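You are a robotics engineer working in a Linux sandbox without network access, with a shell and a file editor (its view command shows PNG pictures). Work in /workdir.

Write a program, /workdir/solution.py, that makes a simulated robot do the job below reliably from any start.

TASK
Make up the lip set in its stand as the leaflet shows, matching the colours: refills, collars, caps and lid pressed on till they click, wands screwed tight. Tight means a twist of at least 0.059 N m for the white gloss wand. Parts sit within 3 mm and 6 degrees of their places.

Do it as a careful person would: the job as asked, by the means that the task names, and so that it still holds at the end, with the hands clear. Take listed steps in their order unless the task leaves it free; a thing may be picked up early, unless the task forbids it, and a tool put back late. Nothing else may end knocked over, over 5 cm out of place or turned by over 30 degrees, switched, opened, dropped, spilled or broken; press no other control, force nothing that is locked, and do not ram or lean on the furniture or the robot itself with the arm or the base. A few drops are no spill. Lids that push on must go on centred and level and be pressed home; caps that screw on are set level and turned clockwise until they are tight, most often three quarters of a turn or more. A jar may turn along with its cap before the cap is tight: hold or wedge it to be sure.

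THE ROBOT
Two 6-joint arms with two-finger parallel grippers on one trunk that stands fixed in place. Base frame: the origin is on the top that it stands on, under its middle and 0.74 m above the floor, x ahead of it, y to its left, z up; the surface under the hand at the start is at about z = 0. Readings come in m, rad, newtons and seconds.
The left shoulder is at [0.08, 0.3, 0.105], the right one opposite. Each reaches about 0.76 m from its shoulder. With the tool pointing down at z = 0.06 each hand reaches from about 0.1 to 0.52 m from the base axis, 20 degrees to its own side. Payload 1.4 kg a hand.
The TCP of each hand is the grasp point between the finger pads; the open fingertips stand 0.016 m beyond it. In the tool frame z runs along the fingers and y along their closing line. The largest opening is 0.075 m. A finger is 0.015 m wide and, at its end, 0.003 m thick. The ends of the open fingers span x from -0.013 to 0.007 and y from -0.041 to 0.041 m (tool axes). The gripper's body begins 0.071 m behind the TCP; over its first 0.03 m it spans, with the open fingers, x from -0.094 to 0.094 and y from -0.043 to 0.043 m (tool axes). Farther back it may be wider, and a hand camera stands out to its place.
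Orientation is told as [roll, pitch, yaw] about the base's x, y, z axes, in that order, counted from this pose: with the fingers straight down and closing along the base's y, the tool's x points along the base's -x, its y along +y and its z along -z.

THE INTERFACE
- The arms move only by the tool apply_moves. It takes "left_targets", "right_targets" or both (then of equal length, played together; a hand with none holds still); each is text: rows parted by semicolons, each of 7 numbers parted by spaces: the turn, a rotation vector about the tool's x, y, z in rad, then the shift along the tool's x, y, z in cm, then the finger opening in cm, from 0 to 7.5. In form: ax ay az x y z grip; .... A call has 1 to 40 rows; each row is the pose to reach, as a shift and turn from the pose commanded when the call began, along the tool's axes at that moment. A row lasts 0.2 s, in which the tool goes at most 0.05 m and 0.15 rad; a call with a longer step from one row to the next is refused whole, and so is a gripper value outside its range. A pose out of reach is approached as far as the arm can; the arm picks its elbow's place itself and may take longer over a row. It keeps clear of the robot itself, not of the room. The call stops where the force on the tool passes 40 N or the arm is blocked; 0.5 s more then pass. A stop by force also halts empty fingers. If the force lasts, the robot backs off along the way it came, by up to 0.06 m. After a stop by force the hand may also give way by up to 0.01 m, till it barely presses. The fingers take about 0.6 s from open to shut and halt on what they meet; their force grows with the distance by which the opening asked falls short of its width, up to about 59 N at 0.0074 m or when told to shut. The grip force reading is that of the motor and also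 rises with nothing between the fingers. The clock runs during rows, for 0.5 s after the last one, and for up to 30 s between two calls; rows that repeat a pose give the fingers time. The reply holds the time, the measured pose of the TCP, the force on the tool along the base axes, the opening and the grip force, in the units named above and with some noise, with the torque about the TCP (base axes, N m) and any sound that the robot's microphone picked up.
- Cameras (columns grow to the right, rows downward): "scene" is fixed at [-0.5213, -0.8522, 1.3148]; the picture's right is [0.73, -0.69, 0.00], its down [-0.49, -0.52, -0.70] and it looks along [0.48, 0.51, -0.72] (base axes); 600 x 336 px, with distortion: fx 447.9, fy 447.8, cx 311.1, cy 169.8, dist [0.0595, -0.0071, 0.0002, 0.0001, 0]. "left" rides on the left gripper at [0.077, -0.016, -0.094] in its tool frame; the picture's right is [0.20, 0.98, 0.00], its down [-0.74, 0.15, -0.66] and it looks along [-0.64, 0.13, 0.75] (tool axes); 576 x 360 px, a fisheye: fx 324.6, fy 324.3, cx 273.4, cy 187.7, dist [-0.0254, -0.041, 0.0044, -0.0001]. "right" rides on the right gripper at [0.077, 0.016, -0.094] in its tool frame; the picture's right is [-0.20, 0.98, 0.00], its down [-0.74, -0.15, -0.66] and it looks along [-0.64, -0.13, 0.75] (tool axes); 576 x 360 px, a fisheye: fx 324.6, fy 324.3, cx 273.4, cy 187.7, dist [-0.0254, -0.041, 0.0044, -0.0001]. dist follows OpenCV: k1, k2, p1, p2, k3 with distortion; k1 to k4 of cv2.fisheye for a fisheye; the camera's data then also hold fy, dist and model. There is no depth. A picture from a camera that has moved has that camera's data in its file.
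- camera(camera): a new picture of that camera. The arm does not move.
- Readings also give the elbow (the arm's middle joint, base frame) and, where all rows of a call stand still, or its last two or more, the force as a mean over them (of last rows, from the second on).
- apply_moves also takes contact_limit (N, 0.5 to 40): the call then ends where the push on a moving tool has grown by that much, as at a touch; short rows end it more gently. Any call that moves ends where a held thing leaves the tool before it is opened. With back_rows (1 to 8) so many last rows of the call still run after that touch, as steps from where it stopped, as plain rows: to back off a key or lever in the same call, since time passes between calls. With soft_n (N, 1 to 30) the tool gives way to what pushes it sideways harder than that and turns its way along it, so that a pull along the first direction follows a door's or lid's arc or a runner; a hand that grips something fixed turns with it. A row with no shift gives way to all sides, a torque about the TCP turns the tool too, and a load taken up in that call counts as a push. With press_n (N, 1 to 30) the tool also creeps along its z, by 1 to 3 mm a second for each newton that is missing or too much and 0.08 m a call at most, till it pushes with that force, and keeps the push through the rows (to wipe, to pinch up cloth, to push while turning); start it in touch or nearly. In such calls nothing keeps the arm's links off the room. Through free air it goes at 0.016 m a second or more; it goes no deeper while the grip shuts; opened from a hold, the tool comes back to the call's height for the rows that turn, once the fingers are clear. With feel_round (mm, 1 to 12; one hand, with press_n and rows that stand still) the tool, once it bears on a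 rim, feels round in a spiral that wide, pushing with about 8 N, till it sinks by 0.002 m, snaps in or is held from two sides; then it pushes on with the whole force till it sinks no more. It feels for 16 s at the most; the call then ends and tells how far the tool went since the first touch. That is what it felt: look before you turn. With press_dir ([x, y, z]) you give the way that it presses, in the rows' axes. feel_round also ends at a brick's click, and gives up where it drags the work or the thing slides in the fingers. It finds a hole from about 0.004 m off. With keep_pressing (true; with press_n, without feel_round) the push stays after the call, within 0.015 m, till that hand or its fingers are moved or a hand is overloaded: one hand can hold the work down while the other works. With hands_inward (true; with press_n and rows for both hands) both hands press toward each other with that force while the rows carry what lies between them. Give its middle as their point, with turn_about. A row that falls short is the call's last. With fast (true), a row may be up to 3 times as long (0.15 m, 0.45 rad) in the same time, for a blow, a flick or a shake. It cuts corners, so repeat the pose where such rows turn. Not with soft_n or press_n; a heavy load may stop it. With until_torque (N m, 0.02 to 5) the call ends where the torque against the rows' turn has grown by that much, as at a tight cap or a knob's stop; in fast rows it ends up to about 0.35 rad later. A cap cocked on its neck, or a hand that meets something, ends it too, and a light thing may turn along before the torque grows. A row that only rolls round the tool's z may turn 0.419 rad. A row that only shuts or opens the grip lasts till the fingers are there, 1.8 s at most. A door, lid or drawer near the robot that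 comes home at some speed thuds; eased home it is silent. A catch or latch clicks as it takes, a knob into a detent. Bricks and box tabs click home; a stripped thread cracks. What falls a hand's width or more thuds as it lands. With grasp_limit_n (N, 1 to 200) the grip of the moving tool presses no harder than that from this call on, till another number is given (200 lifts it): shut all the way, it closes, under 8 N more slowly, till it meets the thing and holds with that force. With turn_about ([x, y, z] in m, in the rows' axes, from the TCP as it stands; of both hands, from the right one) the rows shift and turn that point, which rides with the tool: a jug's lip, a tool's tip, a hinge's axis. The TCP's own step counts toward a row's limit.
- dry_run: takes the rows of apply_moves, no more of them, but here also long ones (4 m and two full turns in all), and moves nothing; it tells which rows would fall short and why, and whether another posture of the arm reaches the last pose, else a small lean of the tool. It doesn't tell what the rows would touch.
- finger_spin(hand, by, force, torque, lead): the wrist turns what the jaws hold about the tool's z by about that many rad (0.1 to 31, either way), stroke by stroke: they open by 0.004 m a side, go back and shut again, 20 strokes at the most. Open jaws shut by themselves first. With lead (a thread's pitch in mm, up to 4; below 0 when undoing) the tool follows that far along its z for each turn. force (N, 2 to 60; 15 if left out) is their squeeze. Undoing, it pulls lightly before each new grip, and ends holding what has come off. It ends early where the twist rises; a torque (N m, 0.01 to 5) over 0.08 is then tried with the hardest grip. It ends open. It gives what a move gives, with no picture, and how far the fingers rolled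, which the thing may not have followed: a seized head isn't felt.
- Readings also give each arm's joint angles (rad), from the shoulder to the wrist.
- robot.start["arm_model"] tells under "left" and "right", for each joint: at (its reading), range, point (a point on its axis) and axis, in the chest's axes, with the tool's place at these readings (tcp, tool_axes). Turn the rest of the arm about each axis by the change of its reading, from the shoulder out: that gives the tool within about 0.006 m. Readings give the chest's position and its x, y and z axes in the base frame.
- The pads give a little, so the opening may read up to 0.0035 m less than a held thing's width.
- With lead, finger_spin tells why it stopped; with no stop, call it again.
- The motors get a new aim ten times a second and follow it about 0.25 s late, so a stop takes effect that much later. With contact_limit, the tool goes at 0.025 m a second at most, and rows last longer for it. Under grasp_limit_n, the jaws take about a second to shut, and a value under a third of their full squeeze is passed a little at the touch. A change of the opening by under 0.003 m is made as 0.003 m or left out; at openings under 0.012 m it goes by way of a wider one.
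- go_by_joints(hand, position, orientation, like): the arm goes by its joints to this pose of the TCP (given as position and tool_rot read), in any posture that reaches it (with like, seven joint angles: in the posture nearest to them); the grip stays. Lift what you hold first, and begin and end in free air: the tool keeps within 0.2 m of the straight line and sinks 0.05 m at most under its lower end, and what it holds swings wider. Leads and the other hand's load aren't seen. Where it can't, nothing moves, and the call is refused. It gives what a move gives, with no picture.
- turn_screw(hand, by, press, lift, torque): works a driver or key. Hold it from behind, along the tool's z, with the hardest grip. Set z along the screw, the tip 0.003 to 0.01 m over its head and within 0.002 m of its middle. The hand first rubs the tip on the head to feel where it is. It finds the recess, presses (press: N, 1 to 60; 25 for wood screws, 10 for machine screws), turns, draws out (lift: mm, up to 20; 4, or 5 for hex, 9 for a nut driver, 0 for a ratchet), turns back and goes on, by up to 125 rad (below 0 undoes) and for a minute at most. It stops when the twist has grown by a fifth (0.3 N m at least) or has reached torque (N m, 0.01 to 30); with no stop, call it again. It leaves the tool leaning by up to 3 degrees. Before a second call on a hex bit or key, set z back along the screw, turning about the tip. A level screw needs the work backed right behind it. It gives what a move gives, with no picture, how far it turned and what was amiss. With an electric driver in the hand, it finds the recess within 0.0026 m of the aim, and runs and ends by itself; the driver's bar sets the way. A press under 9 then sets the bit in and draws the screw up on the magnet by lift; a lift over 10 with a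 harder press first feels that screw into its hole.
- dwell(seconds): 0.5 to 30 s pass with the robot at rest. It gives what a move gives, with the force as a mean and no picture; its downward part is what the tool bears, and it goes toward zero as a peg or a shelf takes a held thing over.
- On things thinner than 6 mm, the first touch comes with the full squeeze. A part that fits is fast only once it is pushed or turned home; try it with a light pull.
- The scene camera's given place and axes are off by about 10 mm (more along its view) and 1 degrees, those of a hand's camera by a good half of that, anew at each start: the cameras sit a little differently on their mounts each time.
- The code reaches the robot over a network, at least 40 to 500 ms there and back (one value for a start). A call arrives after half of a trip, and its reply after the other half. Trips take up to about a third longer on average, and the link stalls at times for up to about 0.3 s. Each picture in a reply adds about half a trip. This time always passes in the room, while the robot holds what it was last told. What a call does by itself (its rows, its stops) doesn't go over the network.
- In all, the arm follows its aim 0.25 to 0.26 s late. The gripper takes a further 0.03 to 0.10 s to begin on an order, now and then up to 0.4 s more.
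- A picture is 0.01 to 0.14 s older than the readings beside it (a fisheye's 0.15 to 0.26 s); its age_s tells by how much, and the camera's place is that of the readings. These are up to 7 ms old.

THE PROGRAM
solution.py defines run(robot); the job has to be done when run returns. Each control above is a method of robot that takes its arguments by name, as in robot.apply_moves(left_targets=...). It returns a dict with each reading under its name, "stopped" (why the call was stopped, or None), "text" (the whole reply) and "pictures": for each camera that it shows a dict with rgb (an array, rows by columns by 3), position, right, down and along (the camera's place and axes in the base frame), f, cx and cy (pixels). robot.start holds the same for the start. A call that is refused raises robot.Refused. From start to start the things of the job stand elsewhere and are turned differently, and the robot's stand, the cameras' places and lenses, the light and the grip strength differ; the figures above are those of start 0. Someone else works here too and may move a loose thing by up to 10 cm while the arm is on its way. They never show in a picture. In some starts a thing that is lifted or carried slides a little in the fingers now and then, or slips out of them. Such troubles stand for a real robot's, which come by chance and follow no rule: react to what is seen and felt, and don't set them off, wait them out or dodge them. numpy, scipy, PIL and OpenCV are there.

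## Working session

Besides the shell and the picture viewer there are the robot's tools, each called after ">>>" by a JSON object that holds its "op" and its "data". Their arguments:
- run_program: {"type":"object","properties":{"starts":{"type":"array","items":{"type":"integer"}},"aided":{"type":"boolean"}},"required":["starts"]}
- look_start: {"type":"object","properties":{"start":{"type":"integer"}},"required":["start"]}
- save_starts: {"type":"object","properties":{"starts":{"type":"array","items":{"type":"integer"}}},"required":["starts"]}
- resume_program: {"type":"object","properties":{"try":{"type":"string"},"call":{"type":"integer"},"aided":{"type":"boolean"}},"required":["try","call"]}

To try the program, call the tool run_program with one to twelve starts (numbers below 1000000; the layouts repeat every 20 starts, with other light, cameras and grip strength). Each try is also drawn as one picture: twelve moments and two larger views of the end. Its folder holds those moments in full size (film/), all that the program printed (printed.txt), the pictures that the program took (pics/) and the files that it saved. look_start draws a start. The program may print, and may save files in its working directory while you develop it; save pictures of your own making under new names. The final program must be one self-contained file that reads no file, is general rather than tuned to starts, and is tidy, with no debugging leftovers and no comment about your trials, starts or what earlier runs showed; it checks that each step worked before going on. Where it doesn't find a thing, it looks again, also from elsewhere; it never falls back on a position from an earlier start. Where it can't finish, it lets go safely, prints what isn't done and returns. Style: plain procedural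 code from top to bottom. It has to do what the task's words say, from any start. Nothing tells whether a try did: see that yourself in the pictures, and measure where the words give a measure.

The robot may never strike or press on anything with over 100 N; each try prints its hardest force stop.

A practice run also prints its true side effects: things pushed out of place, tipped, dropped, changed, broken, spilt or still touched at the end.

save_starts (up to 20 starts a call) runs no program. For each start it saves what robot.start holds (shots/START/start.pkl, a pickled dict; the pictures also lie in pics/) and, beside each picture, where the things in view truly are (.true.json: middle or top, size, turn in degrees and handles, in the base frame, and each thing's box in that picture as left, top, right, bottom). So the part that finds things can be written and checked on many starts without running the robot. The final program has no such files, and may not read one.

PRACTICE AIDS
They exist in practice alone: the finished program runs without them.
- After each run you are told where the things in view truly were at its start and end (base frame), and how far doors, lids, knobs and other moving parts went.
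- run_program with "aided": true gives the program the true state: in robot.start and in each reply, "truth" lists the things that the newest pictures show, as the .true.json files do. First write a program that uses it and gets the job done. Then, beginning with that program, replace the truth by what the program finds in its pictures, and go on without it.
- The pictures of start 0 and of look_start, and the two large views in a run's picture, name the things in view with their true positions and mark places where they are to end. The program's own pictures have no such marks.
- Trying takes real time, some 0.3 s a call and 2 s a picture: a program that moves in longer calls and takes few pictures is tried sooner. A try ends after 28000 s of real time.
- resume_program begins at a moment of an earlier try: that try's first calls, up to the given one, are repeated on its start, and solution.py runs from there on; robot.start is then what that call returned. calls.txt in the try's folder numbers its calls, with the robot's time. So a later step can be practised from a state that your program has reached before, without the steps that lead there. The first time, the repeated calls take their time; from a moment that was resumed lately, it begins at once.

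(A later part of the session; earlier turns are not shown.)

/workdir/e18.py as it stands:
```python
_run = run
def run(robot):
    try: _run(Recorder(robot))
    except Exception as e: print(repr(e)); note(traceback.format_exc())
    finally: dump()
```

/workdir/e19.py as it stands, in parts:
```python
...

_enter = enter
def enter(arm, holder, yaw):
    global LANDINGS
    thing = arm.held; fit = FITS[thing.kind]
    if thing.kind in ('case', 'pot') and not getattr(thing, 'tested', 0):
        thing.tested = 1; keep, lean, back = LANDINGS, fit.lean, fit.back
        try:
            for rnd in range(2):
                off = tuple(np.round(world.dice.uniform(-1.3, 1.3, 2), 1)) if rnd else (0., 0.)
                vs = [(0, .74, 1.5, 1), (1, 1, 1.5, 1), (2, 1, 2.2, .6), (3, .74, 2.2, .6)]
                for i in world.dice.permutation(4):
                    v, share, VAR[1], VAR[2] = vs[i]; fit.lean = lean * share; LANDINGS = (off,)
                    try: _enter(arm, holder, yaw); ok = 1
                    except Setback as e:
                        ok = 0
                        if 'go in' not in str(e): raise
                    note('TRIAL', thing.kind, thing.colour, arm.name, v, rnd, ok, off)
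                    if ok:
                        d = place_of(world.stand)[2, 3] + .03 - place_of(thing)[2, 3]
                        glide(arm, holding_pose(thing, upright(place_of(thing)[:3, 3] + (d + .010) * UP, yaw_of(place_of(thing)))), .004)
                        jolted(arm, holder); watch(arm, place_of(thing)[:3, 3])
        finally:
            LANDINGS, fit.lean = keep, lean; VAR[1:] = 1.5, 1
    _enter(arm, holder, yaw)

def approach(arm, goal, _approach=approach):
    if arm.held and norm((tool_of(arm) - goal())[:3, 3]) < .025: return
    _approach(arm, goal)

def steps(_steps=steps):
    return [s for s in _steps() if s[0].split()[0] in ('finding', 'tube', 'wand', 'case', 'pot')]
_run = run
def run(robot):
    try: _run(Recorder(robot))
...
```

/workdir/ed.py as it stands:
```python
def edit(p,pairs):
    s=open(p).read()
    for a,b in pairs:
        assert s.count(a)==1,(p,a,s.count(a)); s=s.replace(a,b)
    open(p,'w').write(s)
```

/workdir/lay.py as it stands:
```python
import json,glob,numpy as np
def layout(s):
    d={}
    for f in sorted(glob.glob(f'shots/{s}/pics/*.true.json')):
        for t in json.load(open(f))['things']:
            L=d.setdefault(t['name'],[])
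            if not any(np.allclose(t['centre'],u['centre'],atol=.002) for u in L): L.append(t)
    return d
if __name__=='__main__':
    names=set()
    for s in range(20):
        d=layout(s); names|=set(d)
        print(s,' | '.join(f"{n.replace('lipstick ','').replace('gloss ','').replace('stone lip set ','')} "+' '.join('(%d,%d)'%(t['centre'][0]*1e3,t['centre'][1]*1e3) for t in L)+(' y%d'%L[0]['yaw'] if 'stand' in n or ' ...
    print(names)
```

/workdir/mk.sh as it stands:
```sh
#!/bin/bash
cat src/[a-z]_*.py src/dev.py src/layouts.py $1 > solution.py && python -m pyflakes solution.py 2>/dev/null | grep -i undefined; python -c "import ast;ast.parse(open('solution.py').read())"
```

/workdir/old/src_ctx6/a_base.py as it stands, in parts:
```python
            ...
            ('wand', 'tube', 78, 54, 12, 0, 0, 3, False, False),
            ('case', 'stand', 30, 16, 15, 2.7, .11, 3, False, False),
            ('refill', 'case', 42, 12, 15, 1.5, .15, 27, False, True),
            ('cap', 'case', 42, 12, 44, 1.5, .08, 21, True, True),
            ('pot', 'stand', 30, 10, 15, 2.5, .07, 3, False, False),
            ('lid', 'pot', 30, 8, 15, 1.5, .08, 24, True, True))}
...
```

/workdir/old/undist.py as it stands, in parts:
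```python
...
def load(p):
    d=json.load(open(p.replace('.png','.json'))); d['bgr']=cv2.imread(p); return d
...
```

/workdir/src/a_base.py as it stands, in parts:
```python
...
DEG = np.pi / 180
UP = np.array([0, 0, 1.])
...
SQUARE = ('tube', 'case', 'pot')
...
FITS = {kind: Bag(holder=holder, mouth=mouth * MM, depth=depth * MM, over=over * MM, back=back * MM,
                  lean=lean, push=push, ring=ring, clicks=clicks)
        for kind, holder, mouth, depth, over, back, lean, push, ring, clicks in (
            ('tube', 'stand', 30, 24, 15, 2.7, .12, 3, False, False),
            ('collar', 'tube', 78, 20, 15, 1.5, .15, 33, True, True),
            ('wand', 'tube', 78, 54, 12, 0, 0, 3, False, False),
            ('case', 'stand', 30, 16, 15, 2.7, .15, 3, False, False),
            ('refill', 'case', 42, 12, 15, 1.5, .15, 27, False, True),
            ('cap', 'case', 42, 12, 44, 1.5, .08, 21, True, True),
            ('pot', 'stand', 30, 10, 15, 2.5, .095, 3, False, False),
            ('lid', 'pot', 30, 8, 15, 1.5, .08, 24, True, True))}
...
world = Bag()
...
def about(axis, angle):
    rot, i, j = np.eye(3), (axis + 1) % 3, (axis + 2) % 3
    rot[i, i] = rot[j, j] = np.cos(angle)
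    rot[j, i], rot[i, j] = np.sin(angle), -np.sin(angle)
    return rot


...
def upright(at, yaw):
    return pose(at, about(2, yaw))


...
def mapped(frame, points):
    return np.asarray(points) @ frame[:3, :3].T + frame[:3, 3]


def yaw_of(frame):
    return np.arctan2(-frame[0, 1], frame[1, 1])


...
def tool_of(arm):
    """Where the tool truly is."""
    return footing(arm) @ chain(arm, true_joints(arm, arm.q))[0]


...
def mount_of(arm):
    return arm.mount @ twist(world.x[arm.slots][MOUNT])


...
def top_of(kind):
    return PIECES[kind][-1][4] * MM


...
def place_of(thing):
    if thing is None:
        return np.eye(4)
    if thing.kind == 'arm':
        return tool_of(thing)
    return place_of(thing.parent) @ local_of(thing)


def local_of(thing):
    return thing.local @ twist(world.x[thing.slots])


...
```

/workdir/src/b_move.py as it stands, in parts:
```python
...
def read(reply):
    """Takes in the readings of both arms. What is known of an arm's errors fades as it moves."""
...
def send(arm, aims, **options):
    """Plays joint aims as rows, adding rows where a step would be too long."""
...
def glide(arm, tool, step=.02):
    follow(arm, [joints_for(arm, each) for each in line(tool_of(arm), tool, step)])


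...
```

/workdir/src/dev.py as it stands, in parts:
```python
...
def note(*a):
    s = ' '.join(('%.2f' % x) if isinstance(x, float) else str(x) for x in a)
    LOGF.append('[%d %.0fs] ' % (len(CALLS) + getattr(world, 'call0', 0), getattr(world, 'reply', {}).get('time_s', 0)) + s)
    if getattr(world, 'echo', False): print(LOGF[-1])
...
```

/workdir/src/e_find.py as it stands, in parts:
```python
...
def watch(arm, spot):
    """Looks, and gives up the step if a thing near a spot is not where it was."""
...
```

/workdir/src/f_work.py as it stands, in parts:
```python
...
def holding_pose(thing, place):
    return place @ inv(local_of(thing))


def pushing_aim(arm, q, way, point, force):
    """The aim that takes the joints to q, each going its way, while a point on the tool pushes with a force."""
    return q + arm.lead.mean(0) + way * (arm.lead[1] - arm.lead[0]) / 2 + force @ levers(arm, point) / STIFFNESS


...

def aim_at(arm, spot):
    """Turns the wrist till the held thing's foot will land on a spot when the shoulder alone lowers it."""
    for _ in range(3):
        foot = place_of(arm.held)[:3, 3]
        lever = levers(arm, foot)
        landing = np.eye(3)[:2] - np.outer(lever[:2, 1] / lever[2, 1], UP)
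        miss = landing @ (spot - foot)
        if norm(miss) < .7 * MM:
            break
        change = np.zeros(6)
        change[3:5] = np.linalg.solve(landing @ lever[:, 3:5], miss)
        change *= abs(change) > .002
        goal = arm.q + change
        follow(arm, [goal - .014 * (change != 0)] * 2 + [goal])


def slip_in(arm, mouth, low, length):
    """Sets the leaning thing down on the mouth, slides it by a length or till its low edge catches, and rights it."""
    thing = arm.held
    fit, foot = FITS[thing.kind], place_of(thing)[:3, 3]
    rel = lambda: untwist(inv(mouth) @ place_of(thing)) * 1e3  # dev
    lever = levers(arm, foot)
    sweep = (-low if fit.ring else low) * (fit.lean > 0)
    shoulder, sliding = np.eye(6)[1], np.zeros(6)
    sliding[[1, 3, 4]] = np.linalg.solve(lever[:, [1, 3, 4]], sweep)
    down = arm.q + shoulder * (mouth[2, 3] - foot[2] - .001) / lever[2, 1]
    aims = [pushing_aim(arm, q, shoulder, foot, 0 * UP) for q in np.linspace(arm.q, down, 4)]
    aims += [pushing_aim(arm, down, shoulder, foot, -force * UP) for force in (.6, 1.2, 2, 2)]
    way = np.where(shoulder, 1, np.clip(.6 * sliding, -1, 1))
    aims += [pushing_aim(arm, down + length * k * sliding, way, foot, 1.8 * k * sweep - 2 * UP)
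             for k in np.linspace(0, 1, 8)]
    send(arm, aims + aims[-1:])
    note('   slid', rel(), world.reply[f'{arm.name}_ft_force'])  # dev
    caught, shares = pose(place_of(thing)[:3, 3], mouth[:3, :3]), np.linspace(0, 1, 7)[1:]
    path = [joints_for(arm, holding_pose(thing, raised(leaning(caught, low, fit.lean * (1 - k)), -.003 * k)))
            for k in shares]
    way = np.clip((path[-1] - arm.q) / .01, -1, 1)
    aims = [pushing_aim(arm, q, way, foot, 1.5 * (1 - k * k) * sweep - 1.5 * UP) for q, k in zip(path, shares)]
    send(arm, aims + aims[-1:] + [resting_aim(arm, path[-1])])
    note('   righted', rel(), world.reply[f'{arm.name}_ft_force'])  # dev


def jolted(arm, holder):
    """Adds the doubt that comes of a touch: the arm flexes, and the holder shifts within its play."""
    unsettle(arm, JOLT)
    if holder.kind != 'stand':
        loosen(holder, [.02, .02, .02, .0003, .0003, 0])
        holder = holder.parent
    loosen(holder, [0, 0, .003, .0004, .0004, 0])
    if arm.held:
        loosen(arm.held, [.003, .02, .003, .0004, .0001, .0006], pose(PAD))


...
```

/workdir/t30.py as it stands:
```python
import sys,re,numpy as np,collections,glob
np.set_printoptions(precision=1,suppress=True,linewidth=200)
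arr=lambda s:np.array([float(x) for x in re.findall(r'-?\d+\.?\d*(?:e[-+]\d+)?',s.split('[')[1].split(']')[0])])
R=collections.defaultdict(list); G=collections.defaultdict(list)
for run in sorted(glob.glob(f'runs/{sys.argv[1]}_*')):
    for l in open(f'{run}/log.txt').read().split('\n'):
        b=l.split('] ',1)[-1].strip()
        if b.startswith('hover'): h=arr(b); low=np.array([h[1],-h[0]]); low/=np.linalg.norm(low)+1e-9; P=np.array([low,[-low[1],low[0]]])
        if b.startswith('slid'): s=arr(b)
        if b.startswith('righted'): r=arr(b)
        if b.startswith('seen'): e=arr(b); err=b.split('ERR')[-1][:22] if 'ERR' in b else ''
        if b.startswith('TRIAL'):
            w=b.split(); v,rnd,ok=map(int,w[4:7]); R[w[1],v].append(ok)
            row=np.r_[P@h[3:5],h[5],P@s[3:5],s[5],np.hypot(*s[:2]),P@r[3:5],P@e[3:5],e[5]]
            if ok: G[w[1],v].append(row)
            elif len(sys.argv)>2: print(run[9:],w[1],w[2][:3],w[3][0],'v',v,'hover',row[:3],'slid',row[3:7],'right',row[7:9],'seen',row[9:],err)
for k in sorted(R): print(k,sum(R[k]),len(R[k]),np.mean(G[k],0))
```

```bash
cd /workdir && python - <<'E'
from ed import edit
edit('src/a_base.py', [("('case', 'stand', 30, 16, 15, 2.7, .15,", "('case', 'stand', 30, 16, 15, 2.7, .11,"), ("('pot', 'stand', 30, 10, 15, 2.5, .095,", "('pot', 'stand', 30, 10, 15, 2.5, .07,")])
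edit('src/f_work.py', [
("""    shoulder, sliding = np.eye(6)[1], np.zeros(6)
    sliding[[1, 3, 4]] = np.linalg.solve(lever[:, [1, 3, 4]], sweep)
""", """    shoulder, sliding = np.eye(6)[1], np.zeros((6, 3))
    sliding[[1, 3, 4]] = inv(lever[:, [1, 3, 4]])
"""),
("""    way = np.where(shoulder, 1, np.clip(.6 * sliding, -1, 1))
    aims += [pushing_aim(arm, down + length * k * sliding, way, foot, 1.8 * k * sweep - 2 * UP)
             for k in np.linspace(0, 1, 8)]
    send(arm, aims + aims[-1:])
""", """    push = np.zeros(3)
    for turn in SWINGS if thing.kind in SQUARE else [0]:
        toward = about(2, turn) @ sweep
        way = np.where(shoulder, 1, np.clip(.6 * sliding @ toward, -1, 1))
        for push in np.linspace(push, toward, 4 if push.any() else 8):
            aims.append(pushing_aim(arm, down + length * sliding @ push, way, foot, 1.8 * push - 2 * UP))
        aims += aims[-1:]
    send(arm, aims)
"""),
("""

def aim_at(""", """# A square part would stick on the first wall that it meets, so it is pushed toward each of the two in turn.
SWINGS = np.array([30, -30, 0]) * DEG


def aim_at("""),
])
s=open('src/f_work.py').read()
a=s.index('def slip_in'); b=s.index('def jolted')
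body=s[a:b].replace("toward = about(2, turn) @ sweep","toward = about(2, turn) @ sweep * (VAR[0] if turn else VAR[1])")
open('e19.py','w').write('''

VAR = [1, 1]
''' + body + '''
_enter = enter
def enter(arm, holder, yaw):
    global LANDINGS, SWINGS
    thing = arm.held; fit = FITS[thing.kind]
    if thing.kind in SQUARE and not getattr(thing, 'tested', 0):
        thing.tested = 1; keep, swings = LANDINGS, SWINGS
        try:
            for rnd in range(1 if thing.kind == 'tube' else 3):
                off = tuple(np.round(world.dice.uniform(-1.3, 1.3, 2), 1)) if rnd or thing.kind == 'tube' else (0., 0.)
                vs = [(0, [0], 1, 1), (1, [30, -30, 0], 1, 1), (2, [35, -35, 35, 0], .8, .8), (3, [35, -35, 0], .8, .8)]
                for i in world.dice.permutation(4):
                    v, sw, VAR[0], VAR[1] = vs[i]; SWINGS = np.array(sw) * DEG; LANDINGS = (off,)
                    try: _enter(arm, holder, yaw); ok = 1
                    except Setback as e:
                        ok = 0
                        if 'go in' not in str(e): raise
                    note('TRIAL', thing.kind, thing.colour, arm.name, v, rnd, ok, off)
                    if ok:
                        d = place_of(world.stand)[2, 3] + .03 - place_of(thing)[2, 3]
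                        glide(arm, holding_pose(thing, upright(place_of(thing)[:3, 3] + (d + .010) * UP, yaw_of(place_of(thing)))), .004)
                        jolted(arm, holder); watch(arm, place_of(thing)[:3, 3])
        finally:
            LANDINGS, SWINGS = keep, swings; VAR[:] = 1, 1
    _enter(arm, holder, yaw)

def approach(arm, goal, _approach=approach):
    if arm.held and norm((tool_of(arm) - goal())[:3, 3]) < .025: return
    _approach(arm, goal)

def steps(_steps=steps):
    return [s for s in _steps() if s[0].split()[0] in ('finding', 'tube', 'wand', 'case', 'pot')]
''' + open('e18.py').read())
E
./mk.sh e19.py && sed -n '/^JOLT/,/^def aim_at/p' src/f_work.py
```

```text
JOLT = np.array([3, 6, 6, 6, 4, 3]) * 1e-3
# Where to set a part down on the mouth, try after try: so many mm further back and to the side.
LANDINGS = ((0, 0), (.7, 0), (1, 1.2), (1, -1.2), (-1, 0), (2.5, 0), (1.5, 2.4), (1.5, -2.4))
# A square part would stick on the first wall that it meets, so it is pushed toward each of the two in turn.
SWINGS = np.array([30, -30, 0]) * DEG


def aim_at(arm, spot):
```

>>> {"op": "run_program", "data": {"starts": [43,48,56,58,65,66], "aided": true}}

```text
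start 43: the program ran to its end; ended at 1898 s after 1082 calls; force stops 0; side effects: none; picture: runs/030_start43/film.png
truly, at the start (base frame, m): stone lip set stand middle [0.309, 0.024, 0.015], turned -10.0 degrees; red lipstick case middle [0.264, 0.196, 0.026], turned 93.0 degrees; pink lipstick case middle [0.258, 0.32, 0.026], turned 93.0 degrees; purple lipstick case middle [0.261, 0.258, 0.026], turned 93.0 degrees; orange gloss tube middle [0.338, -0.267, 0.044], turned 83.0 degrees; brown gloss tube middle [0.33, -0.329, 0.044], turned 83.0 degrees; teal gloss tube middle [0.346, -0.206, 0.044], turned 83.0 degrees; green balm pot middle [0.281, 0.378, 0.02], turned 93.0 degrees; red lipstick refill middle [0.331, 0.261, 0.029], turned 93.0 degrees; gold lipstick cap middle [0.398, 0.326, 0.032], turned 93.0 degrees; pink lipstick refill middle [0.334, 0.199, 0.029], turned 93.0 degrees; gold lipstick cap middle [0.401, 0.264, 0.032], turned 93.0 degrees; purple lipstick refill middle [0.328, 0.323, 0.029], turned 93.0 degrees; gold lipstick cap middle [0.404, 0.202, 0.032], turned 93.0 degrees; gold gloss collar middle [0.277, -0.197, 0.01], turned 83.0 degrees; white gloss wand middle [0.417, -0.215, 0.05], turned 83.0 degrees
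truly, at the end (base frame, m): stone lip set stand middle [0.308, 0.024, 0.015], turned -10.0 degrees; pink lipstick case middle [0.274, 0.002, 0.035], turned -11.0 degrees; purple lipstick case middle [0.324, -0.007, 0.035], turned -11.0 degrees; brown gloss tube middle [0.284, 0.058, 0.045], turned 170.0 degrees; teal gloss tube middle [0.335, 0.048, 0.045], turned 170.0 degrees; green balm pot middle [0.387, 0.01, 0.035], turned 80.0 degrees; red lipstick refill middle [0.331, 0.261, 0.029], turned 93.0 degrees; gold lipstick cap middle [0.398, 0.326, 0.032], turned 93.0 degrees; pink lipstick refill middle [0.334, 0.199, 0.029], turned 93.0 degrees; gold lipstick cap middle [0.401, 0.264, 0.032], turned 93.0 degrees; gold lipstick cap middle [0.404, 0.202, 0.032], turned 93.0 degrees; gold gloss collar middle [0.277, -0.197, 0.01], turned 83.0 degrees; gold gloss collar middle [0.269, -0.258, 0.01], turned 83.0 degrees; white gloss wand middle [0.284, 0.058, 0.074], turned 137.0 degrees; gold gloss collar middle [0.261, -0.32, 0.01], turned 83.0 degrees; white gloss wand middle [0.335, 0.048, 0.074], turned 142.0 degrees
The lip set is made up.

start 48: the program ran to its end; ended at 1808 s after 1073 calls; force stops 0; side effects: none; picture: runs/030_start48/film.png
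truly, at the start (base frame, m): stone lip set stand middle [0.29, -0.14, 0.015], turned 178.0 degrees; red lipstick case middle [0.221, 0.076, 0.026], turned 88.0 degrees; pink lipstick case middle [0.225, 0.2, 0.026], turned 88.0 degrees; purple lipstick case middle [0.223, 0.138, 0.026], turned 88.0 degrees; orange gloss tube middle [0.297, -0.37, 0.044], turned 90.0 degrees; brown gloss tube middle [0.297, -0.432, 0.044], turned 90.0 degrees; teal gloss tube middle [0.297, -0.308, 0.044], turned 90.0 degrees; green balm pot middle [0.252, 0.256, 0.02], turned 88.0 degrees; red lipstick refill middle [0.293, 0.136, 0.029], turned 88.0 degrees; gold lipstick cap middle [0.365, 0.195, 0.032], turned 88.0 degrees; pink lipstick refill middle [0.291, 0.074, 0.029], turned 88.0 degrees; gold lipstick cap middle [0.363, 0.133, 0.032], turned 88.0 degrees; purple lipstick refill middle [0.295, 0.198, 0.029], turned 88.0 degrees; gold lipstick cap middle [0.361, 0.071, 0.032], turned 88.0 degrees; gold gloss collar middle [0.227, -0.308, 0.01], turned 90.0 degrees; white gloss wand middle [0.369, -0.309, 0.05], turned 90.0 degrees
truly, at the end (base frame, m): stone lip set stand middle [0.29, -0.14, 0.015], turned 178.0 degrees; red lipstick case middle [0.373, -0.114, 0.035], turned 89.0 degrees; pink lipstick case middle [0.321, -0.112, 0.035], turned -2.0 degrees; purple lipstick case middle [0.269, -0.111, 0.035], turned 88.0 degrees; orange gloss tube middle [0.372, -0.17, 0.045], turned 88.0 degrees; brown gloss tube middle [0.32, -0.168, 0.045], turned 89.0 degrees; teal gloss tube middle [0.268, -0.167, 0.045], turned 88.0 degrees; green balm pot middle [0.21, -0.137, 0.035], turned -1.0 degrees; red lipstick refill middle [0.293, 0.136, 0.029], turned 88.0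 degrees; gold lipstick cap middle [0.365, 0.195, 0.032], turned 88.0 degrees; gold lipstick cap middle [0.363, 0.133, 0.032], turned 88.0 degrees; purple lipstick refill middle [0.295, 0.198, 0.029], turned 88.0 degrees; gold lipstick cap middle [0.361, 0.071, 0.032], turned 88.0 degrees; gold gloss collar middle [0.227, -0.308, 0.01], turned 90.0 degrees; white gloss wand middle [0.372, -0.17, 0.074], turned 114.0 degrees; gold gloss collar middle [0.227, -0.37, 0.01], turned 90.0 degrees
The lip set is made up.

start 56: the program ran to its end; ended at 1793 s after 1038 calls; force stops 0; side effects: none; picture: runs/030_start56/film.png
truly, at the start (base frame, m): stone lip set stand middle [0.316, 0.056, 0.015], turned -81.0 degrees; red lipstick case middle [0.272, 0.237, 0.026], turned 94.0 degrees; pink lipstick case middle [0.264, 0.36, 0.026], turned 94.0 degrees; purple lipstick case middle [0.268, 0.299, 0.026], turned 94.0 degrees; orange gloss tube middle [0.337, -0.192, 0.044], turned 92.0 degrees; brown gloss tube middle [0.339, -0.254, 0.044], turned 92.0 degrees; teal gloss tube middle [0.334, -0.13, 0.044], turned 92.0 degrees; green balm pot middle [0.285, 0.419, 0.02], turned 94.0 degrees; red lipstick refill middle [0.338, 0.303, 0.029], turned 94.0 degrees; gold lipstick cap middle [0.404, 0.37, 0.032], turned 94.0 degrees; pink lipstick refill middle [0.342, 0.241, 0.029], turned 94.0 degrees; gold lipstick cap middle [0.408, 0.308, 0.032], turned 94.0 degrees; purple lipstick refill middle [0.334, 0.365, 0.029], turned 94.0 degrees; gold lipstick cap middle [0.412, 0.246, 0.032], turned 94.0 degrees; gold gloss collar middle [0.264, -0.133, 0.01], turned 92.0 degrees; white gloss wand middle [0.406, -0.127, 0.05], turned 92.0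 degrees
truly, at the end (base frame, m): stone lip set stand middle [0.316, 0.056, 0.015], turned -81.0 degrees; red lipstick case middle [0.274, 0.132, 0.035], turned 99.0 degrees; pink lipstick case middle [0.283, 0.082, 0.035], turned -80.0 degrees; purple lipstick case middle [0.291, 0.03, 0.035], turned 100.0 degrees; orange gloss tube middle [0.33, 0.141, 0.045], turned -171.0 degrees; brown gloss tube middle [0.339, 0.091, 0.045], turned 99.0 degrees; teal gloss tube middle [0.347, 0.039, 0.045], turned 99.0 degrees; green balm pot middle [0.328, -0.023, 0.035], turned 9.0 degrees; red lipstick refill middle [0.338, 0.303, 0.029], turned 94.0 degrees; gold lipstick cap middle [0.404, 0.37, 0.032], turned 94.0 degrees; pink lipstick refill middle [0.342, 0.241, 0.029], turned 94.0 degrees; gold lipstick cap middle [0.408, 0.308, 0.032], turned 94.0 degrees; purple lipstick refill middle [0.334, 0.365, 0.029], turned 94.0 degrees; gold lipstick cap middle [0.412, 0.246, 0.032], turned 94.0 degrees; gold gloss collar middle [0.264, -0.133, 0.01], turned 92.0 degrees; white gloss wand middle [0.33, 0.141, 0.074], turned 113.0 degrees
The lip set is made up.

start 58: the program ran to its end; ended at 2110 s after 1121 calls; force stops 0; side effects: none; picture: runs/030_start58/film.png
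truly, at the start (base frame, m): stone lip set stand middle [0.313, -0.007, 0.015], turned 76.0 degrees; red lipstick case middle [0.321, 0.173, 0.026], turned 93.0 degrees; pink lipstick case middle [0.316, 0.297, 0.026], turned 93.0 degrees; purple lipstick case middle [0.319, 0.235, 0.026], turned 93.0 degrees; orange gloss tube middle [0.38, -0.251, 0.044], turned 88.0 degrees; brown gloss tube middle [0.378, -0.313, 0.044], turned 88.0 degrees; teal gloss tube middle [0.383, -0.189, 0.044], turned 88.0 degrees; green balm pot middle [0.338, 0.355, 0.02], turned 93.0 degrees; red lipstick refill middle [0.388, 0.238, 0.029], turned 93.0 degrees; gold lipstick cap middle [0.456, 0.303, 0.032], turned 93.0 degrees; pink lipstick refill middle [0.391, 0.176, 0.029], turned 93.0 degrees; gold lipstick cap middle [0.458, 0.241, 0.032], turned 93.0 degrees; purple lipstick refill middle [0.386, 0.3, 0.029], turned 93.0 degrees; gold lipstick cap middle [0.461, 0.179, 0.032], turned 93.0 degrees; gold gloss collar middle [0.313, -0.187, 0.01], turned 88.0 degrees; white gloss wand middle [0.455, -0.192, 0.05], turned 88.0 degrees
truly, at the end (base frame, m): stone lip set stand middle [0.313, -0.007, 0.015], turned 76.0 degrees; red lipstick case middle [0.321, -0.093, 0.035], turned -14.0 degrees; pink lipstick case middle [0.333, -0.042, 0.035], turned -15.0 degrees; purple lipstick case middle [0.346, 0.008, 0.035], turned -15.0 degrees; orange gloss tube middle [0.266, -0.079, 0.045], turned 166.0 degrees; brown gloss tube middle [0.279, -0.029, 0.045], turned 166.0 degrees; teal gloss tube middle [0.291, 0.021, 0.045], turned 166.0 degrees; green balm pot middle [0.332, 0.071, 0.035], turned 77.0 degrees; red lipstick refill middle [0.388, 0.238, 0.029], turned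 93.0 degrees; gold lipstick cap middle [0.455, 0.303, 0.032], turned 93.0 degrees; pink lipstick refill middle [0.391, 0.176, 0.029], turned 93.0 degrees; gold lipstick cap middle [0.458, 0.241, 0.032], turned 93.0 degrees; purple lipstick refill middle [0.386, 0.3, 0.029], turned 93.0 degrees; gold lipstick cap middle [0.461, 0.179, 0.032], turned 93.0 degrees; gold gloss collar middle [0.313, -0.187, 0.01], turned 88.0 degrees; white gloss wand middle [0.266, -0.079, 0.074], turned 120.0 degrees
The lip set is made up.

start 65: the program ran to its end; ended at 1794 s after 1129 calls; force stops 0; side effects: none; picture: runs/030_start65/film.png
truly, at the start (base frame, m): stone lip set stand middle [0.35, -0.134, 0.015], turned 163.0 degrees; red lipstick case middle [0.322, 0.029, 0.026], turned 90.0 degrees; pink lipstick case middle [0.323, 0.153, 0.026], turned 90.0 degrees; purple lipstick case middle [0.322, 0.091, 0.026], turned 90.0 degrees; orange gloss tube middle [0.385, -0.399, 0.044], turned 95.0 degrees; brown gloss tube middle [0.39, -0.461, 0.044], turned 95.0 degrees; teal gloss tube middle [0.38, -0.337, 0.044], turned 95.0 degrees; green balm pot middle [0.348, 0.21, 0.02], turned 90.0 degrees; red lipstick refill middle [0.392, 0.09, 0.029], turned 90.0 degrees; gold lipstick cap middle [0.463, 0.152, 0.032], turned 90.0 degrees; pink lipstick refill middle [0.392, 0.028, 0.029], turned 90.0 degrees; gold lipstick cap middle [0.462, 0.09, 0.032], turned 90.0 degrees; purple lipstick refill middle [0.393, 0.152, 0.029], turned 90.0 degrees; gold lipstick cap middle [0.462, 0.028, 0.032], turned 90.0 degrees; gold gloss collar middle [0.31, -0.343, 0.01], turned 95.0 degrees; white gloss wand middle [0.452, -0.331, 0.05], turned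 95.0 degrees
truly, at the end (base frame, m): stone lip set stand middle [0.35, -0.134, 0.015], turned 163.0 degrees; red lipstick case middle [0.437, -0.132, 0.035], turned 73.0 degrees; pink lipstick case middle [0.387, -0.116, 0.035], turned -18.0 degrees; purple lipstick case middle [0.338, -0.101, 0.035], turned 74.0 degrees; orange gloss tube middle [0.421, -0.184, 0.045], turned 73.0 degrees; brown gloss tube middle [0.371, -0.169, 0.045], turned 73.0 degrees; teal gloss tube middle [0.321, -0.155, 0.045], turned 163.0 degrees; green balm pot middle [0.274, -0.112, 0.035], turned -17.0 degrees; red lipstick refill middle [0.392, 0.09, 0.029], turned 90.0 degrees; gold lipstick cap middle [0.463, 0.152, 0.032], turned 90.0 degrees; pink lipstick refill middle [0.392, 0.028, 0.029], turned 90.0 degrees; gold lipstick cap middle [0.462, 0.09, 0.032], turned 90.0 degrees; purple lipstick refill middle [0.393, 0.152, 0.029], turned 90.0 degrees; gold lipstick cap middle [0.462, 0.028, 0.032], turned 90.0 degrees; gold gloss collar middle [0.31, -0.343, 0.01], turned 95.0 degrees; white gloss wand middle [0.421, -0.184, 0.074], turned 117.0 degrees
The lip set is made up.

start 66: the program ran to its end; ended at 1870 s after 1109 calls; force stops 0; side effects: none; picture: runs/030_start66/film.png
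truly, at the start (base frame, m): stone lip set stand middle [0.374, -0.141, 0.015], turned -3.0 degrees; red lipstick case middle [0.326, 0.086, 0.026], turned 92.0 degrees; pink lipstick case middle [0.322, 0.21, 0.026], turned 92.0 degrees; purple lipstick case middle [0.324, 0.148, 0.026], turned 92.0 degrees; orange gloss tube middle [0.384, -0.365, 0.044], turned 87.0 degrees; brown gloss tube middle [0.381, -0.427, 0.044], turned 87.0 degrees; teal gloss tube middle [0.387, -0.303, 0.044], turned 87.0 degrees; green balm pot middle [0.345, 0.268, 0.02], turned 92.0 degrees; red lipstick refill middle [0.394, 0.151, 0.029], turned 92.0 degrees; gold lipstick cap middle [0.462, 0.215, 0.032], turned 92.0 degrees; pink lipstick refill middle [0.396, 0.089, 0.029], turned 92.0 degrees; gold lipstick cap middle [0.464, 0.153, 0.032], turned 92.0 degrees; purple lipstick refill middle [0.392, 0.213, 0.029], turned 92.0 degrees; gold lipstick cap middle [0.466, 0.091, 0.032], turned 92.0 degrees; gold gloss collar middle [0.317, -0.299, 0.01], turned 87.0 degrees; white gloss wand middle [0.459, -0.307, 0.05], turned 87.0 degrees
truly, at the end (base frame, m): stone lip set stand middle [0.374, -0.141, 0.015], turned -3.0 degrees; red lipstick case middle [0.29, -0.164, 0.035], turned -4.0 degrees; pink lipstick case middle [0.343, -0.167, 0.035], turned -93.0 degrees; purple lipstick case middle [0.394, -0.17, 0.035], turned -4.0 degrees; orange gloss tube middle [0.294, -0.108, 0.045], turned 87.0 degrees; brown gloss tube middle [0.346, -0.111, 0.045], turned 87.0 degrees; teal gloss tube middle [0.398, -0.114, 0.045], turned 87.0 degrees; green balm pot middle [0.454, -0.146, 0.035], turned -94.0 degrees; red lipstick refill middle [0.394, 0.151, 0.029], turned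 92.0 degrees; gold lipstick cap middle [0.462, 0.215, 0.032], turned 92.0 degrees; pink lipstick refill middle [0.396, 0.089, 0.029], turned 92.0 degrees; gold lipstick cap middle [0.464, 0.153, 0.032], turned 92.0 degrees; purple lipstick refill middle [0.392, 0.213, 0.029], turned 92.0 degrees; gold lipstick cap middle [0.466, 0.091, 0.032], turned 92.0 degrees; gold gloss collar middle [0.317, -0.299, 0.01], turned 87.0 degrees; white gloss wand middle [0.294, -0.108, 0.074], turned 126.0 degrees
pot at the green pocket: the green pot is not where it was
The lip set is made up.
```

```bash
cd /workdir && cp old/final_v1.py solution.py && python t30.py 030 1 | cut -c1-160
```

```text
start43 case pin l v 3 hover [-4.3 -1.4  4. ] slid [-0.3 -0.8 -2.6 81.8] right [-2.5 -0.2] seen [-2.6 -0.2 -1.7]  [-0.76 -2.03 -1.72] t
start43 case pin l v 0 hover [-5.  -1.4  4.8] slid [-0.7 -1.9 -2.  78.8] right [-1.4  0.4] seen [-1.4  0.8 -2.9]  [-0.07 -1.77 -1.86] t
start43 pot gre l v 0 hover [-2.9  0.8  2.1] slid [ 0.3  0.4 -2.1 48. ] right [-2.2  1.4] seen [-2.6  0.4 -0.7]  [ 1.57 -0.04 -0.71] t
start43 pot gre l v 3 hover [-1.   0.8  6.5] slid [10.   5.6 -1.6 29.6] right [8.3 6.2] seen [ 8.   6.9 -0.6]  [ 1.59 -0.41 -0.61] t
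start48 case red r v 3 hover [-4.1 -0.4  6.3] slid [ 1.6 -1.5 -3.  71.6] right [-0.9 -2.1] seen [-1.2 -1.5 -2.9]  [ 0.7   0.61 -1.86] t
start48 case pin l v 2 hover [-2.1  1.3  3.5] slid [ 2.1  1.9 -1.3 85.5] right [2.3 0.6] seen [ 3.1  0.3 -0.4]  [ 0.32 -2.3  -0.39] t
start48 case pin l v 1 hover [-2.4  1.2  5.6] slid [ 3.8  0.9 -1.7 78.5] right [ 2.8 -0.1] seen [ 2.6  0.6 -0.5]  [-0.4  -3.07 -0.51] t
start48 case pin l v 1 hover [-3.7 -0.7  6. ] slid [ 4.1 -0.7 -1.7 75.8] right [ 1.8 -1.4] seen [ 2.1 -2.1 -0.8]  [-0.25 -2.95 -0.79] t
start48 pot gre l v 2 hover [-2.6  1.1  4.5] slid [ 1.1  2.  -2.8 32.7] right [-1.6  0.6] seen [-1.5  1.1 -2.6]  [ 0.8  -2.03 -1.57] t
start48 pot gre l v 1 hover [-3.2  1.8  4.9] slid [ 1.5  1.7 -3.2 31.8] right [-1.3  0.9] seen [-1.8  0.9 -2.8]  [ 0.07 -3.11 -1.8 ] t
start48 pot gre l v 2 hover [-6.1  2.1  3.4] slid [-0.9  4.3 -2.6 45.2] right [-2.9  2.9] seen [-2.5  2.9 -2.2]  [ 0.11 -2.05 -2.2 ] t
start56 case pin l v 2 hover [-3.   0.9  6. ] slid [ 1.7  3.  -2.5 72.4] right [-1.3  2.4] seen [-1.2  2.4 -2.9]  [ 0.51 -3.74 -1.92] t
start56 case pin l v 0 hover [-2.9  0.8  6.6] slid [ 6.4  1.8 -2.4 58.2] right [4.7 0.2] seen [ 4.3  0.5 -2. ]  [ 1.13 -3.97 -2.05] t
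start56 case pin l v 3 hover [-2.7  0.7  5.1] slid [ 2.9  2.6 -2.4 71.2] right [2.5 1.5] seen [ 1.9  0.9 -2.3]  [ 0.91 -3.72 -2.26] t
start56 case pin l v 3 hover [-5.  -0.7  5.4] slid [ 1.   1.3 -2.2 64.5] right [-0.5  0.2] seen [-1.1 -0.3 -2.5]  [ 1.04 -4.56 -2.52] t
start56 case pin l v 0 hover [-5.  -1.2  4.8] slid [ 1.9  0.3 -2.5 69. ] right [ 0.3 -1.8] seen [-0.5 -1.  -2.2]  [ 0.83 -4.51 -2.25] t
start56 case pin l v 2 hover [-5.4 -1.4  5.5] slid [ 1.5  0.6 -2.5 68.6] right [0.9 0. ] seen [ 0.4 -0.2 -2.4]  [ 0.78 -3.77 -2.38] t
start56 case pin l v 1 hover [-5.3 -1.   5.2] slid [ 4.7  1.9 -2.6 59.2] right [ 3.6 -0.1] seen [ 3.1  0.4 -2.4]  [ 1.19 -3.67 -2.43] t
start58 case pin l v 2 hover [-2.5  0.6  3. ] slid [ 1.8  1.  -1.8 91.3] right [1.3 1.7] seen [ 1.6  0.4 -1.9]  [-0.25 -3.39 -1.86] t
start58 case pin l v 0 hover [-4.2 -0.8  3.8] slid [-0.1  0.  -2.7 85.9] right [-2.8  1.4] seen [-3.3  0.3 -2.2]  [-0.65 -3.36 -2.2 ] t
start58 case pin l v 1 hover [-4.1 -1.2  6.5] slid [ 2.4 -1.1 -2.2 74.2] right [1.  0.5] seen [ 0.7 -0.8 -1.7]  [-0.71 -3.4  -1.71] t
start58 case pur l v 3 hover [-5.9 -1.3  6.4] slid [-0.9 -2.3 -1.9 80.5] right [-2.3 -1.1] seen [-2.9 -1.7 -1.6]  [-0.22 -3.75 -1.59] t
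start58 case pur l v 2 hover [-3.3 -1.2  5.2] slid [ 2.5 -2.5 -2.4 79.9] right [ 0.9 -0.9] seen [ 0.1 -0.1 -1.9]  [-0.39 -3.65 -1.9 ] t
start58 case pur l v 1 hover [-3.9 -0.8  4.8] slid [ 3.6 -0.4 -2.5 64.8] right [2.2 0.3] seen [ 1.4  1.3 -1.9]  [-0.17 -4.34 -1.94] t
start58 case pur l v 2 hover [-3.8 -0.8  5.8] slid [ 0.5 -1.4 -2.5 83.9] right [-1.3 -1.4] seen [-1.8 -0.6 -1.9]  [-0.13 -3.98 -1.9 ] t
start58 case pur l v 0 hover [-3.7 -0.6  6. ] slid [ 1.7 -2.1 -2.8 71.6] right [-0.6 -0.4] seen [-0.6 -0.8 -2.3]  [-0.38 -4.04 -2.27] t
start65 tube tea r v 0 hover [-1.7  0.2  6.2] slid [ 6.   1.1 -1.  72.3] right [6.3 1.6] seen [ 6.2  0.4 -1. ]  [ 0.2   2.27 -0.97] t
start65 case red r v 0 hover [-3.1 -0.5  4.5] slid [10.1  0.4 -1.9 47.9] right [11.6  0.7] seen [11.7  0.4 -1.3]  [ 0.24  2.21 -2.29] t
start65 case red r v 3 hover [-4.9  1.2  5.3] slid [ 9.9  6.5 -2.1 44.8] right [8.9 7.1] seen [ 8.9  7.1 -1.5]  [ 0.36  1.62 -1.54] t
start65 case red r v 2 hover [-5.2  0.6  5. ] slid [-0.5  0.6 -2.4 78.1] right [-2.9 -0.1] seen [-2.8  0.6 -1.4]  [ 0.07  1.41 -1.36] t
start65 case red r v 0 hover [-4.9  0.8  5.9] slid [-0.8  0.7 -2.5 79.8] right [-3.   0.4] seen [-3.2  0.3 -1.9]  [ 0.34  1.9  -1.88] t
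start65 case red r v 1 hover [-4.1  0.5  4.9] slid [10.3  4.9 -2.4 41.3] right [7.6 5.1] seen [ 7.8  5.6 -1.8]  [ 0.69  2.41 -1.8 ] t
start65 pot gre l v 2 hover [-3.3 -0.9  5.8] slid [ 8.6  3.2 -3.2 25.1] right [7.4 4.4] seen [ 7.4  3.3 -1.2]  [-1.06 -2.43 -1.24] t
start65 pot gre l v 1 hover [-2.9  0.1  5.7] slid [13.7  0.6 -3.1  1.9] right [9.7 1.7] seen [13.  -0.1  0.7]  [-2.18  0.29 -3.27] t
start65 pot gre l v 0 hover [-3.4 -0.   3.7] slid [ 1.2  0.8 -2.8 40.7] right [-1.9  1.1] seen [-1.9  1.6 -2.6]  [-0.94 -1.82 -1.62] t
start65 pot gre l v 3 hover [-2.9 -0.9  3.3] slid [ 5.3 -0.3 -2.2 30.8] right [3.6 0. ] seen [ 4.3 -1.7 -1.9]  [-0.8  -2.83 -1.85] t
start65 pot gre l v 2 hover [-4.   1.3  6.5] slid [ 1.7  1.4 -1.7 36.1] right [-0.5  0.8] seen [-1.3  1.6 -0.3]  [ 0.64  0.88 -0.28] t
start65 pot gre l v 0 hover [-3.9  1.5  4.5] slid [ 2.1  1.8 -1.4 39.5] right [-0.4  2.2] seen [-0.8  1.5  0.2]  [0.45 1.11 0.2 ] tilt
start65 pot gre l v 3 hover [-4.4  1.2  6.2] slid [ 0.3  2.6 -1.3 42.2] right [-1.9  3.4] seen [-2.4  2.7  0.1]  [0.14 1.39 0.14] tilt
start66 case pur r v 0 hover [-3.4 -1.2  6. ] slid [ 2.1 -1.1 -1.3 74.5] right [ 0.2 -1.9] seen [ 0.2 -1.1 -0.5]  [ 2.08 -0.7  -0.54] t
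start66 case pur r v 2 hover [-2.2 -0.1  5.5] slid [ 2.6  1.4 -0.9 69.1] right [1.  1.3] seen [ 0.8  0.6 -0.8]  [ 1.93 -0.21 -0.84] t
start66 pot gre r v 0 hover [-4.1  1.4  6.2] slid [ 1.9  2.7 -0.6 37.4] right [-0.8  1.1] seen [-0.6  1.2 -0.5]  [0.92 0.92 0.54] tilt
('case', 0) 46 54 [-3.9 -0.   5.2  1.8  0.7 -3.4 72.1 -0.5  0.6 -0.9  0.6 -8.2]
('case', 1) 48 54 [-3.9  0.   5.2  2.   1.  -4.2 69.8 -0.5  0.7 -0.8  0.6 -9.4]
('case', 2) 46 54 [-3.9  0.   4.7  1.5  0.9 -4.3 71.4 -0.4  0.6 -0.7  0.6 -9.9]
('case', 3) 48 54 [-3.9 -0.   5.   1.6  1.  -4.1 71.6 -0.4  0.7 -0.8  0.7 -9.3]
('pot', 0) 14 18 [ -3.4   0.6   4.9   2.1   0.7  -6.3  30.4  -0.5   0.3  -0.8   0.2 -10.3]
('pot', 1) 16 18 [-3.5  0.9  4.4  2.3  0.8 -4.9 31.4 -0.3  0.2 -0.6  0.2 -9.8]
('pot', 2) 14 18 [-3.2  0.6  4.   2.1  0.4 -4.6 32.5 -0.3  0.2 -0.6  0.1 -9.8]
('pot', 3) 15 18 [ -3.3   0.8   4.2   1.9   0.9  -5.1  32.7  -0.3   0.3  -0.7   0.2 -10.1]
('tube', 0) 17 18 [ -2.9   0.2   4.5   2.4   0.4  -4.8  82.9  -0.2   0.3  -0.2   0.3 -10.4]
('tube', 1) 18 18 [ -2.9  -0.    5.2   2.6   0.3  -4.4  81.9  -0.1   0.1  -0.5   0.3 -10.1]
('tube', 2) 18 18 [ -3.1  -0.    5.    2.1   0.2  -4.8  83.6  -0.1  -0.   -0.5   0.5 -10.7]
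('tube', 3) 18 18 [ -2.9   0.1   5.    2.4   0.3  -4.7  80.5   0.1   0.3  -0.3   0.3 -10. ]
```

```bash
cd /workdir && sed -n 55,80p off.py && cat > t31.py <<'E'
import sys,re,glob,pickle,numpy as np
src=''.join(open(f).read() for f in sorted(glob.glob('src/[a-z]_*.py'))+['src/dev.py']); exec(src)
num=lambda s:np.array([float(x) for x in re.findall(r'-?\d+\.?\d*(?:e[-+]\d+)?',s)])
np.set_printoptions(precision=1)
for run in sys.argv[1:]:
    L=open(f'runs/{run}/log.txt').read().split('\n'); pres=sorted(int(f[-8:-4]) for f in glob.glob(f'runs/{run}/pre*.pkl'))
    def state(n):
        world.__dict__.update(pickle.load(open(f'runs/{run}/pre%04d.pkl'%n,'rb'))); return next((a for a in world.arms if a.held),None)
    out=[]
    for l in L:
        b=l.split('] ',1)[-1].strip()
        if b.startswith('===='):
            if out: print(run[4:],cur,' '.join(out[:1]+out[1::3][:5]))
            cur=' '.join(b.split()[1:3]+b.split()[5:6]); out=[]; first=None
        if b.startswith('closed'):
            n=int(l.split()[0][1:]); a=state(min(p for p in pres if p>n)); first=local_of(a.held) if a else None
        if b.startswith('hover') and 'ERR' in b and cur.split()[1] in SQUARE:
            n=int(l.split()[0][1:]); a=state(min(p for p in pres if p>n))
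            if a is None: continue
            mid=np.array([0,0,top_of(a.held.kind)/2]); ray=mapped(local_of(a.held),mid)-mount_of(a)[:3,3]; ray/=norm(ray)
            e=num(b.split('ERR')[1].split(']')[0])
            out.append('(%.1f %.1f)'%(e@tool_of(a)[:3,:3]@ray,1e3*(mapped(local_of(a.held),mid)-mapped(first,mid))@ray))
    if out: print(run[4:],cur,' '.join(out[:1]+out[1::3][:5]))
E
echo "(error along ray, in-hand change along ray since pick)"; python t31.py $(ls runs | grep ^030) | grep -v "orange\|brown"
```

```text
    for _ in range(5):
        a,b=np.average(A,0,w),np.average(B,0,w); za=(A-a)@[1,1j]; zb=(B-b)@[1,1j]; r=(w*zb*za.conj()).sum(); d=abs(za*r/abs(r)-zb); w=1/(1+(d/.004)**2)
    return [(p[0],x) for p,x in zip(pairs,d)],norm(a-b)

from raw import picfile
def replay(run,n):
    """State before the look at call n, and its picture."""
    world.__dict__.clear(); world.__dict__.update(pickle.load(open(f'runs/{run}/pre%04d.pkl'%n,'rb'))); world.cov=world.cov.astype(float); world.keep_states=False
    f,c=picfile(run,n); name=c[1]['camera']; shot=dict(c[2]['pictures'][name]); shot['rgb']=cv2.imread(f)[...,::-1].copy(); world.reply=c[2]
    return take_picture(world.arms[name=='right'],shot)
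(error along ray, in-hand change along ray since pick)
start43 teal tube right (-0.2 0.3) (0.2 0.5) (-0.4 0.2)
start43 red case left (2.4 0.2) (1.9 0.5) (2.7 1.0) (2.3 0.9) (3.0 1.0)
start43 pink case left (2.2 1.0) (2.2 1.1) (2.1 1.6) (2.3 1.6) (2.8 1.9)
start43 purple case left (1.5 1.0) (2.4 1.6) (1.9 3.9) (2.2 3.3) (1.4 3.4)
start43 green pot left (0.4 0.1) (0.7 0.6) (1.9 0.9) (1.1 0.5) (1.3 0.4)
start48 teal tube right (-0.5 -0.3) (-0.6 -0.1) (0.9 0.9)
start48 red case right (-0.1 -0.0) (0.9 0.5) (1.6 1.2) (1.9 1.5) (1.8 1.7)
start48 pink case left (1.2 -1.0) (2.2 -0.3) (3.4 0.5) (2.5 0.3) (4.9 2.0)
start48 purple case right (1.1 0.5) (2.1 1.2) (2.3 1.8) (2.3 1.9) (2.8 2.2)
start48 green pot left (1.2 -1.7) (2.7 -0.9) (2.8 -0.3) (2.4 -0.8) (3.0 -0.2)
start56 teal tube right (-1.3 -0.9) (-0.9 -0.9) (-0.3 -0.5)
start56 red case left (-0.6 -0.0) (0.0 -0.1) (-0.4 0.4) (-0.4 0.1) (1.6 0.8)
start56 pink case left (0.1 -0.5) (-0.0 -0.5) (3.7 3.4) (4.7 3.8) (5.0 4.1) (4.7 4.1)
start56 purple case left (1.5 -1.6) (1.4 -0.6) (1.7 -0.4) (2.9 -0.1) (2.3 -0.1)
start56 green pot left (1.8 1.0) (1.3 1.0) (2.3 1.5) (2.5 1.8) (0.0 -0.5)
start58 teal tube right (1.2 1.0) (2.1 1.4) (2.6 1.8)
start58 red case left (1.2 -0.1) (3.2 1.4) (4.4 2.8) (3.8 2.9) (3.4 2.8)
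start58 pink case left (2.7 0.8) (3.9 1.1) (4.2 1.5) (4.0 1.5) (3.5 1.4)
start58 purple case left (0.8 -0.6) (2.2 1.0) (4.4 2.8) (4.8 3.3) (5.6 3.4) (4.3 3.9)
start58 green pot left (1.6 -0.2) (1.3 -0.3) (-0.1 -1.0) (1.2 0.3) (1.6 0.4)
start65 teal tube right (0.1 0.3) (3.0 1.9) (2.4 1.8)
start65 red case right (1.3 1.0) (2.1 1.9) (3.2 2.2) (3.7 2.6) (2.3 2.3)
start65 pink case right (1.8 -0.8) (1.3 -0.6) (-0.1 -2.1) (0.8 -1.3) (0.5 -2.0)
start65 purple case right (0.8 0.3) (0.8 -0.3) (0.4 -0.8) (1.8 -0.1) (-0.3 -1.3)
start65 green pot left (3.4 0.6) (4.1 0.2) (3.3 0.3) (-0.4 -3.6) (-1.8 -3.7)
start66 teal tube right (1.2 2.0) (1.3 2.1) (2.9 3.2)
start66 red case right (2.4 1.1) (2.3 1.1) (1.2 -0.1) (2.2 0.6) (3.6 2.5)
start66 pink case right (1.7 -0.7) (0.7 -1.0) (1.0 -0.9) (2.3 0.5) (3.4 1.8)
start66 purple case right (2.4 0.2) (2.2 0.4) (2.9 0.6) (1.2 0.3) (2.3 0.4)
start66 green pot right (-1.8 0.4) (1.5 1.1) (-0.5 0.9) (-1.4 1.3) (1.3 1.5)
```

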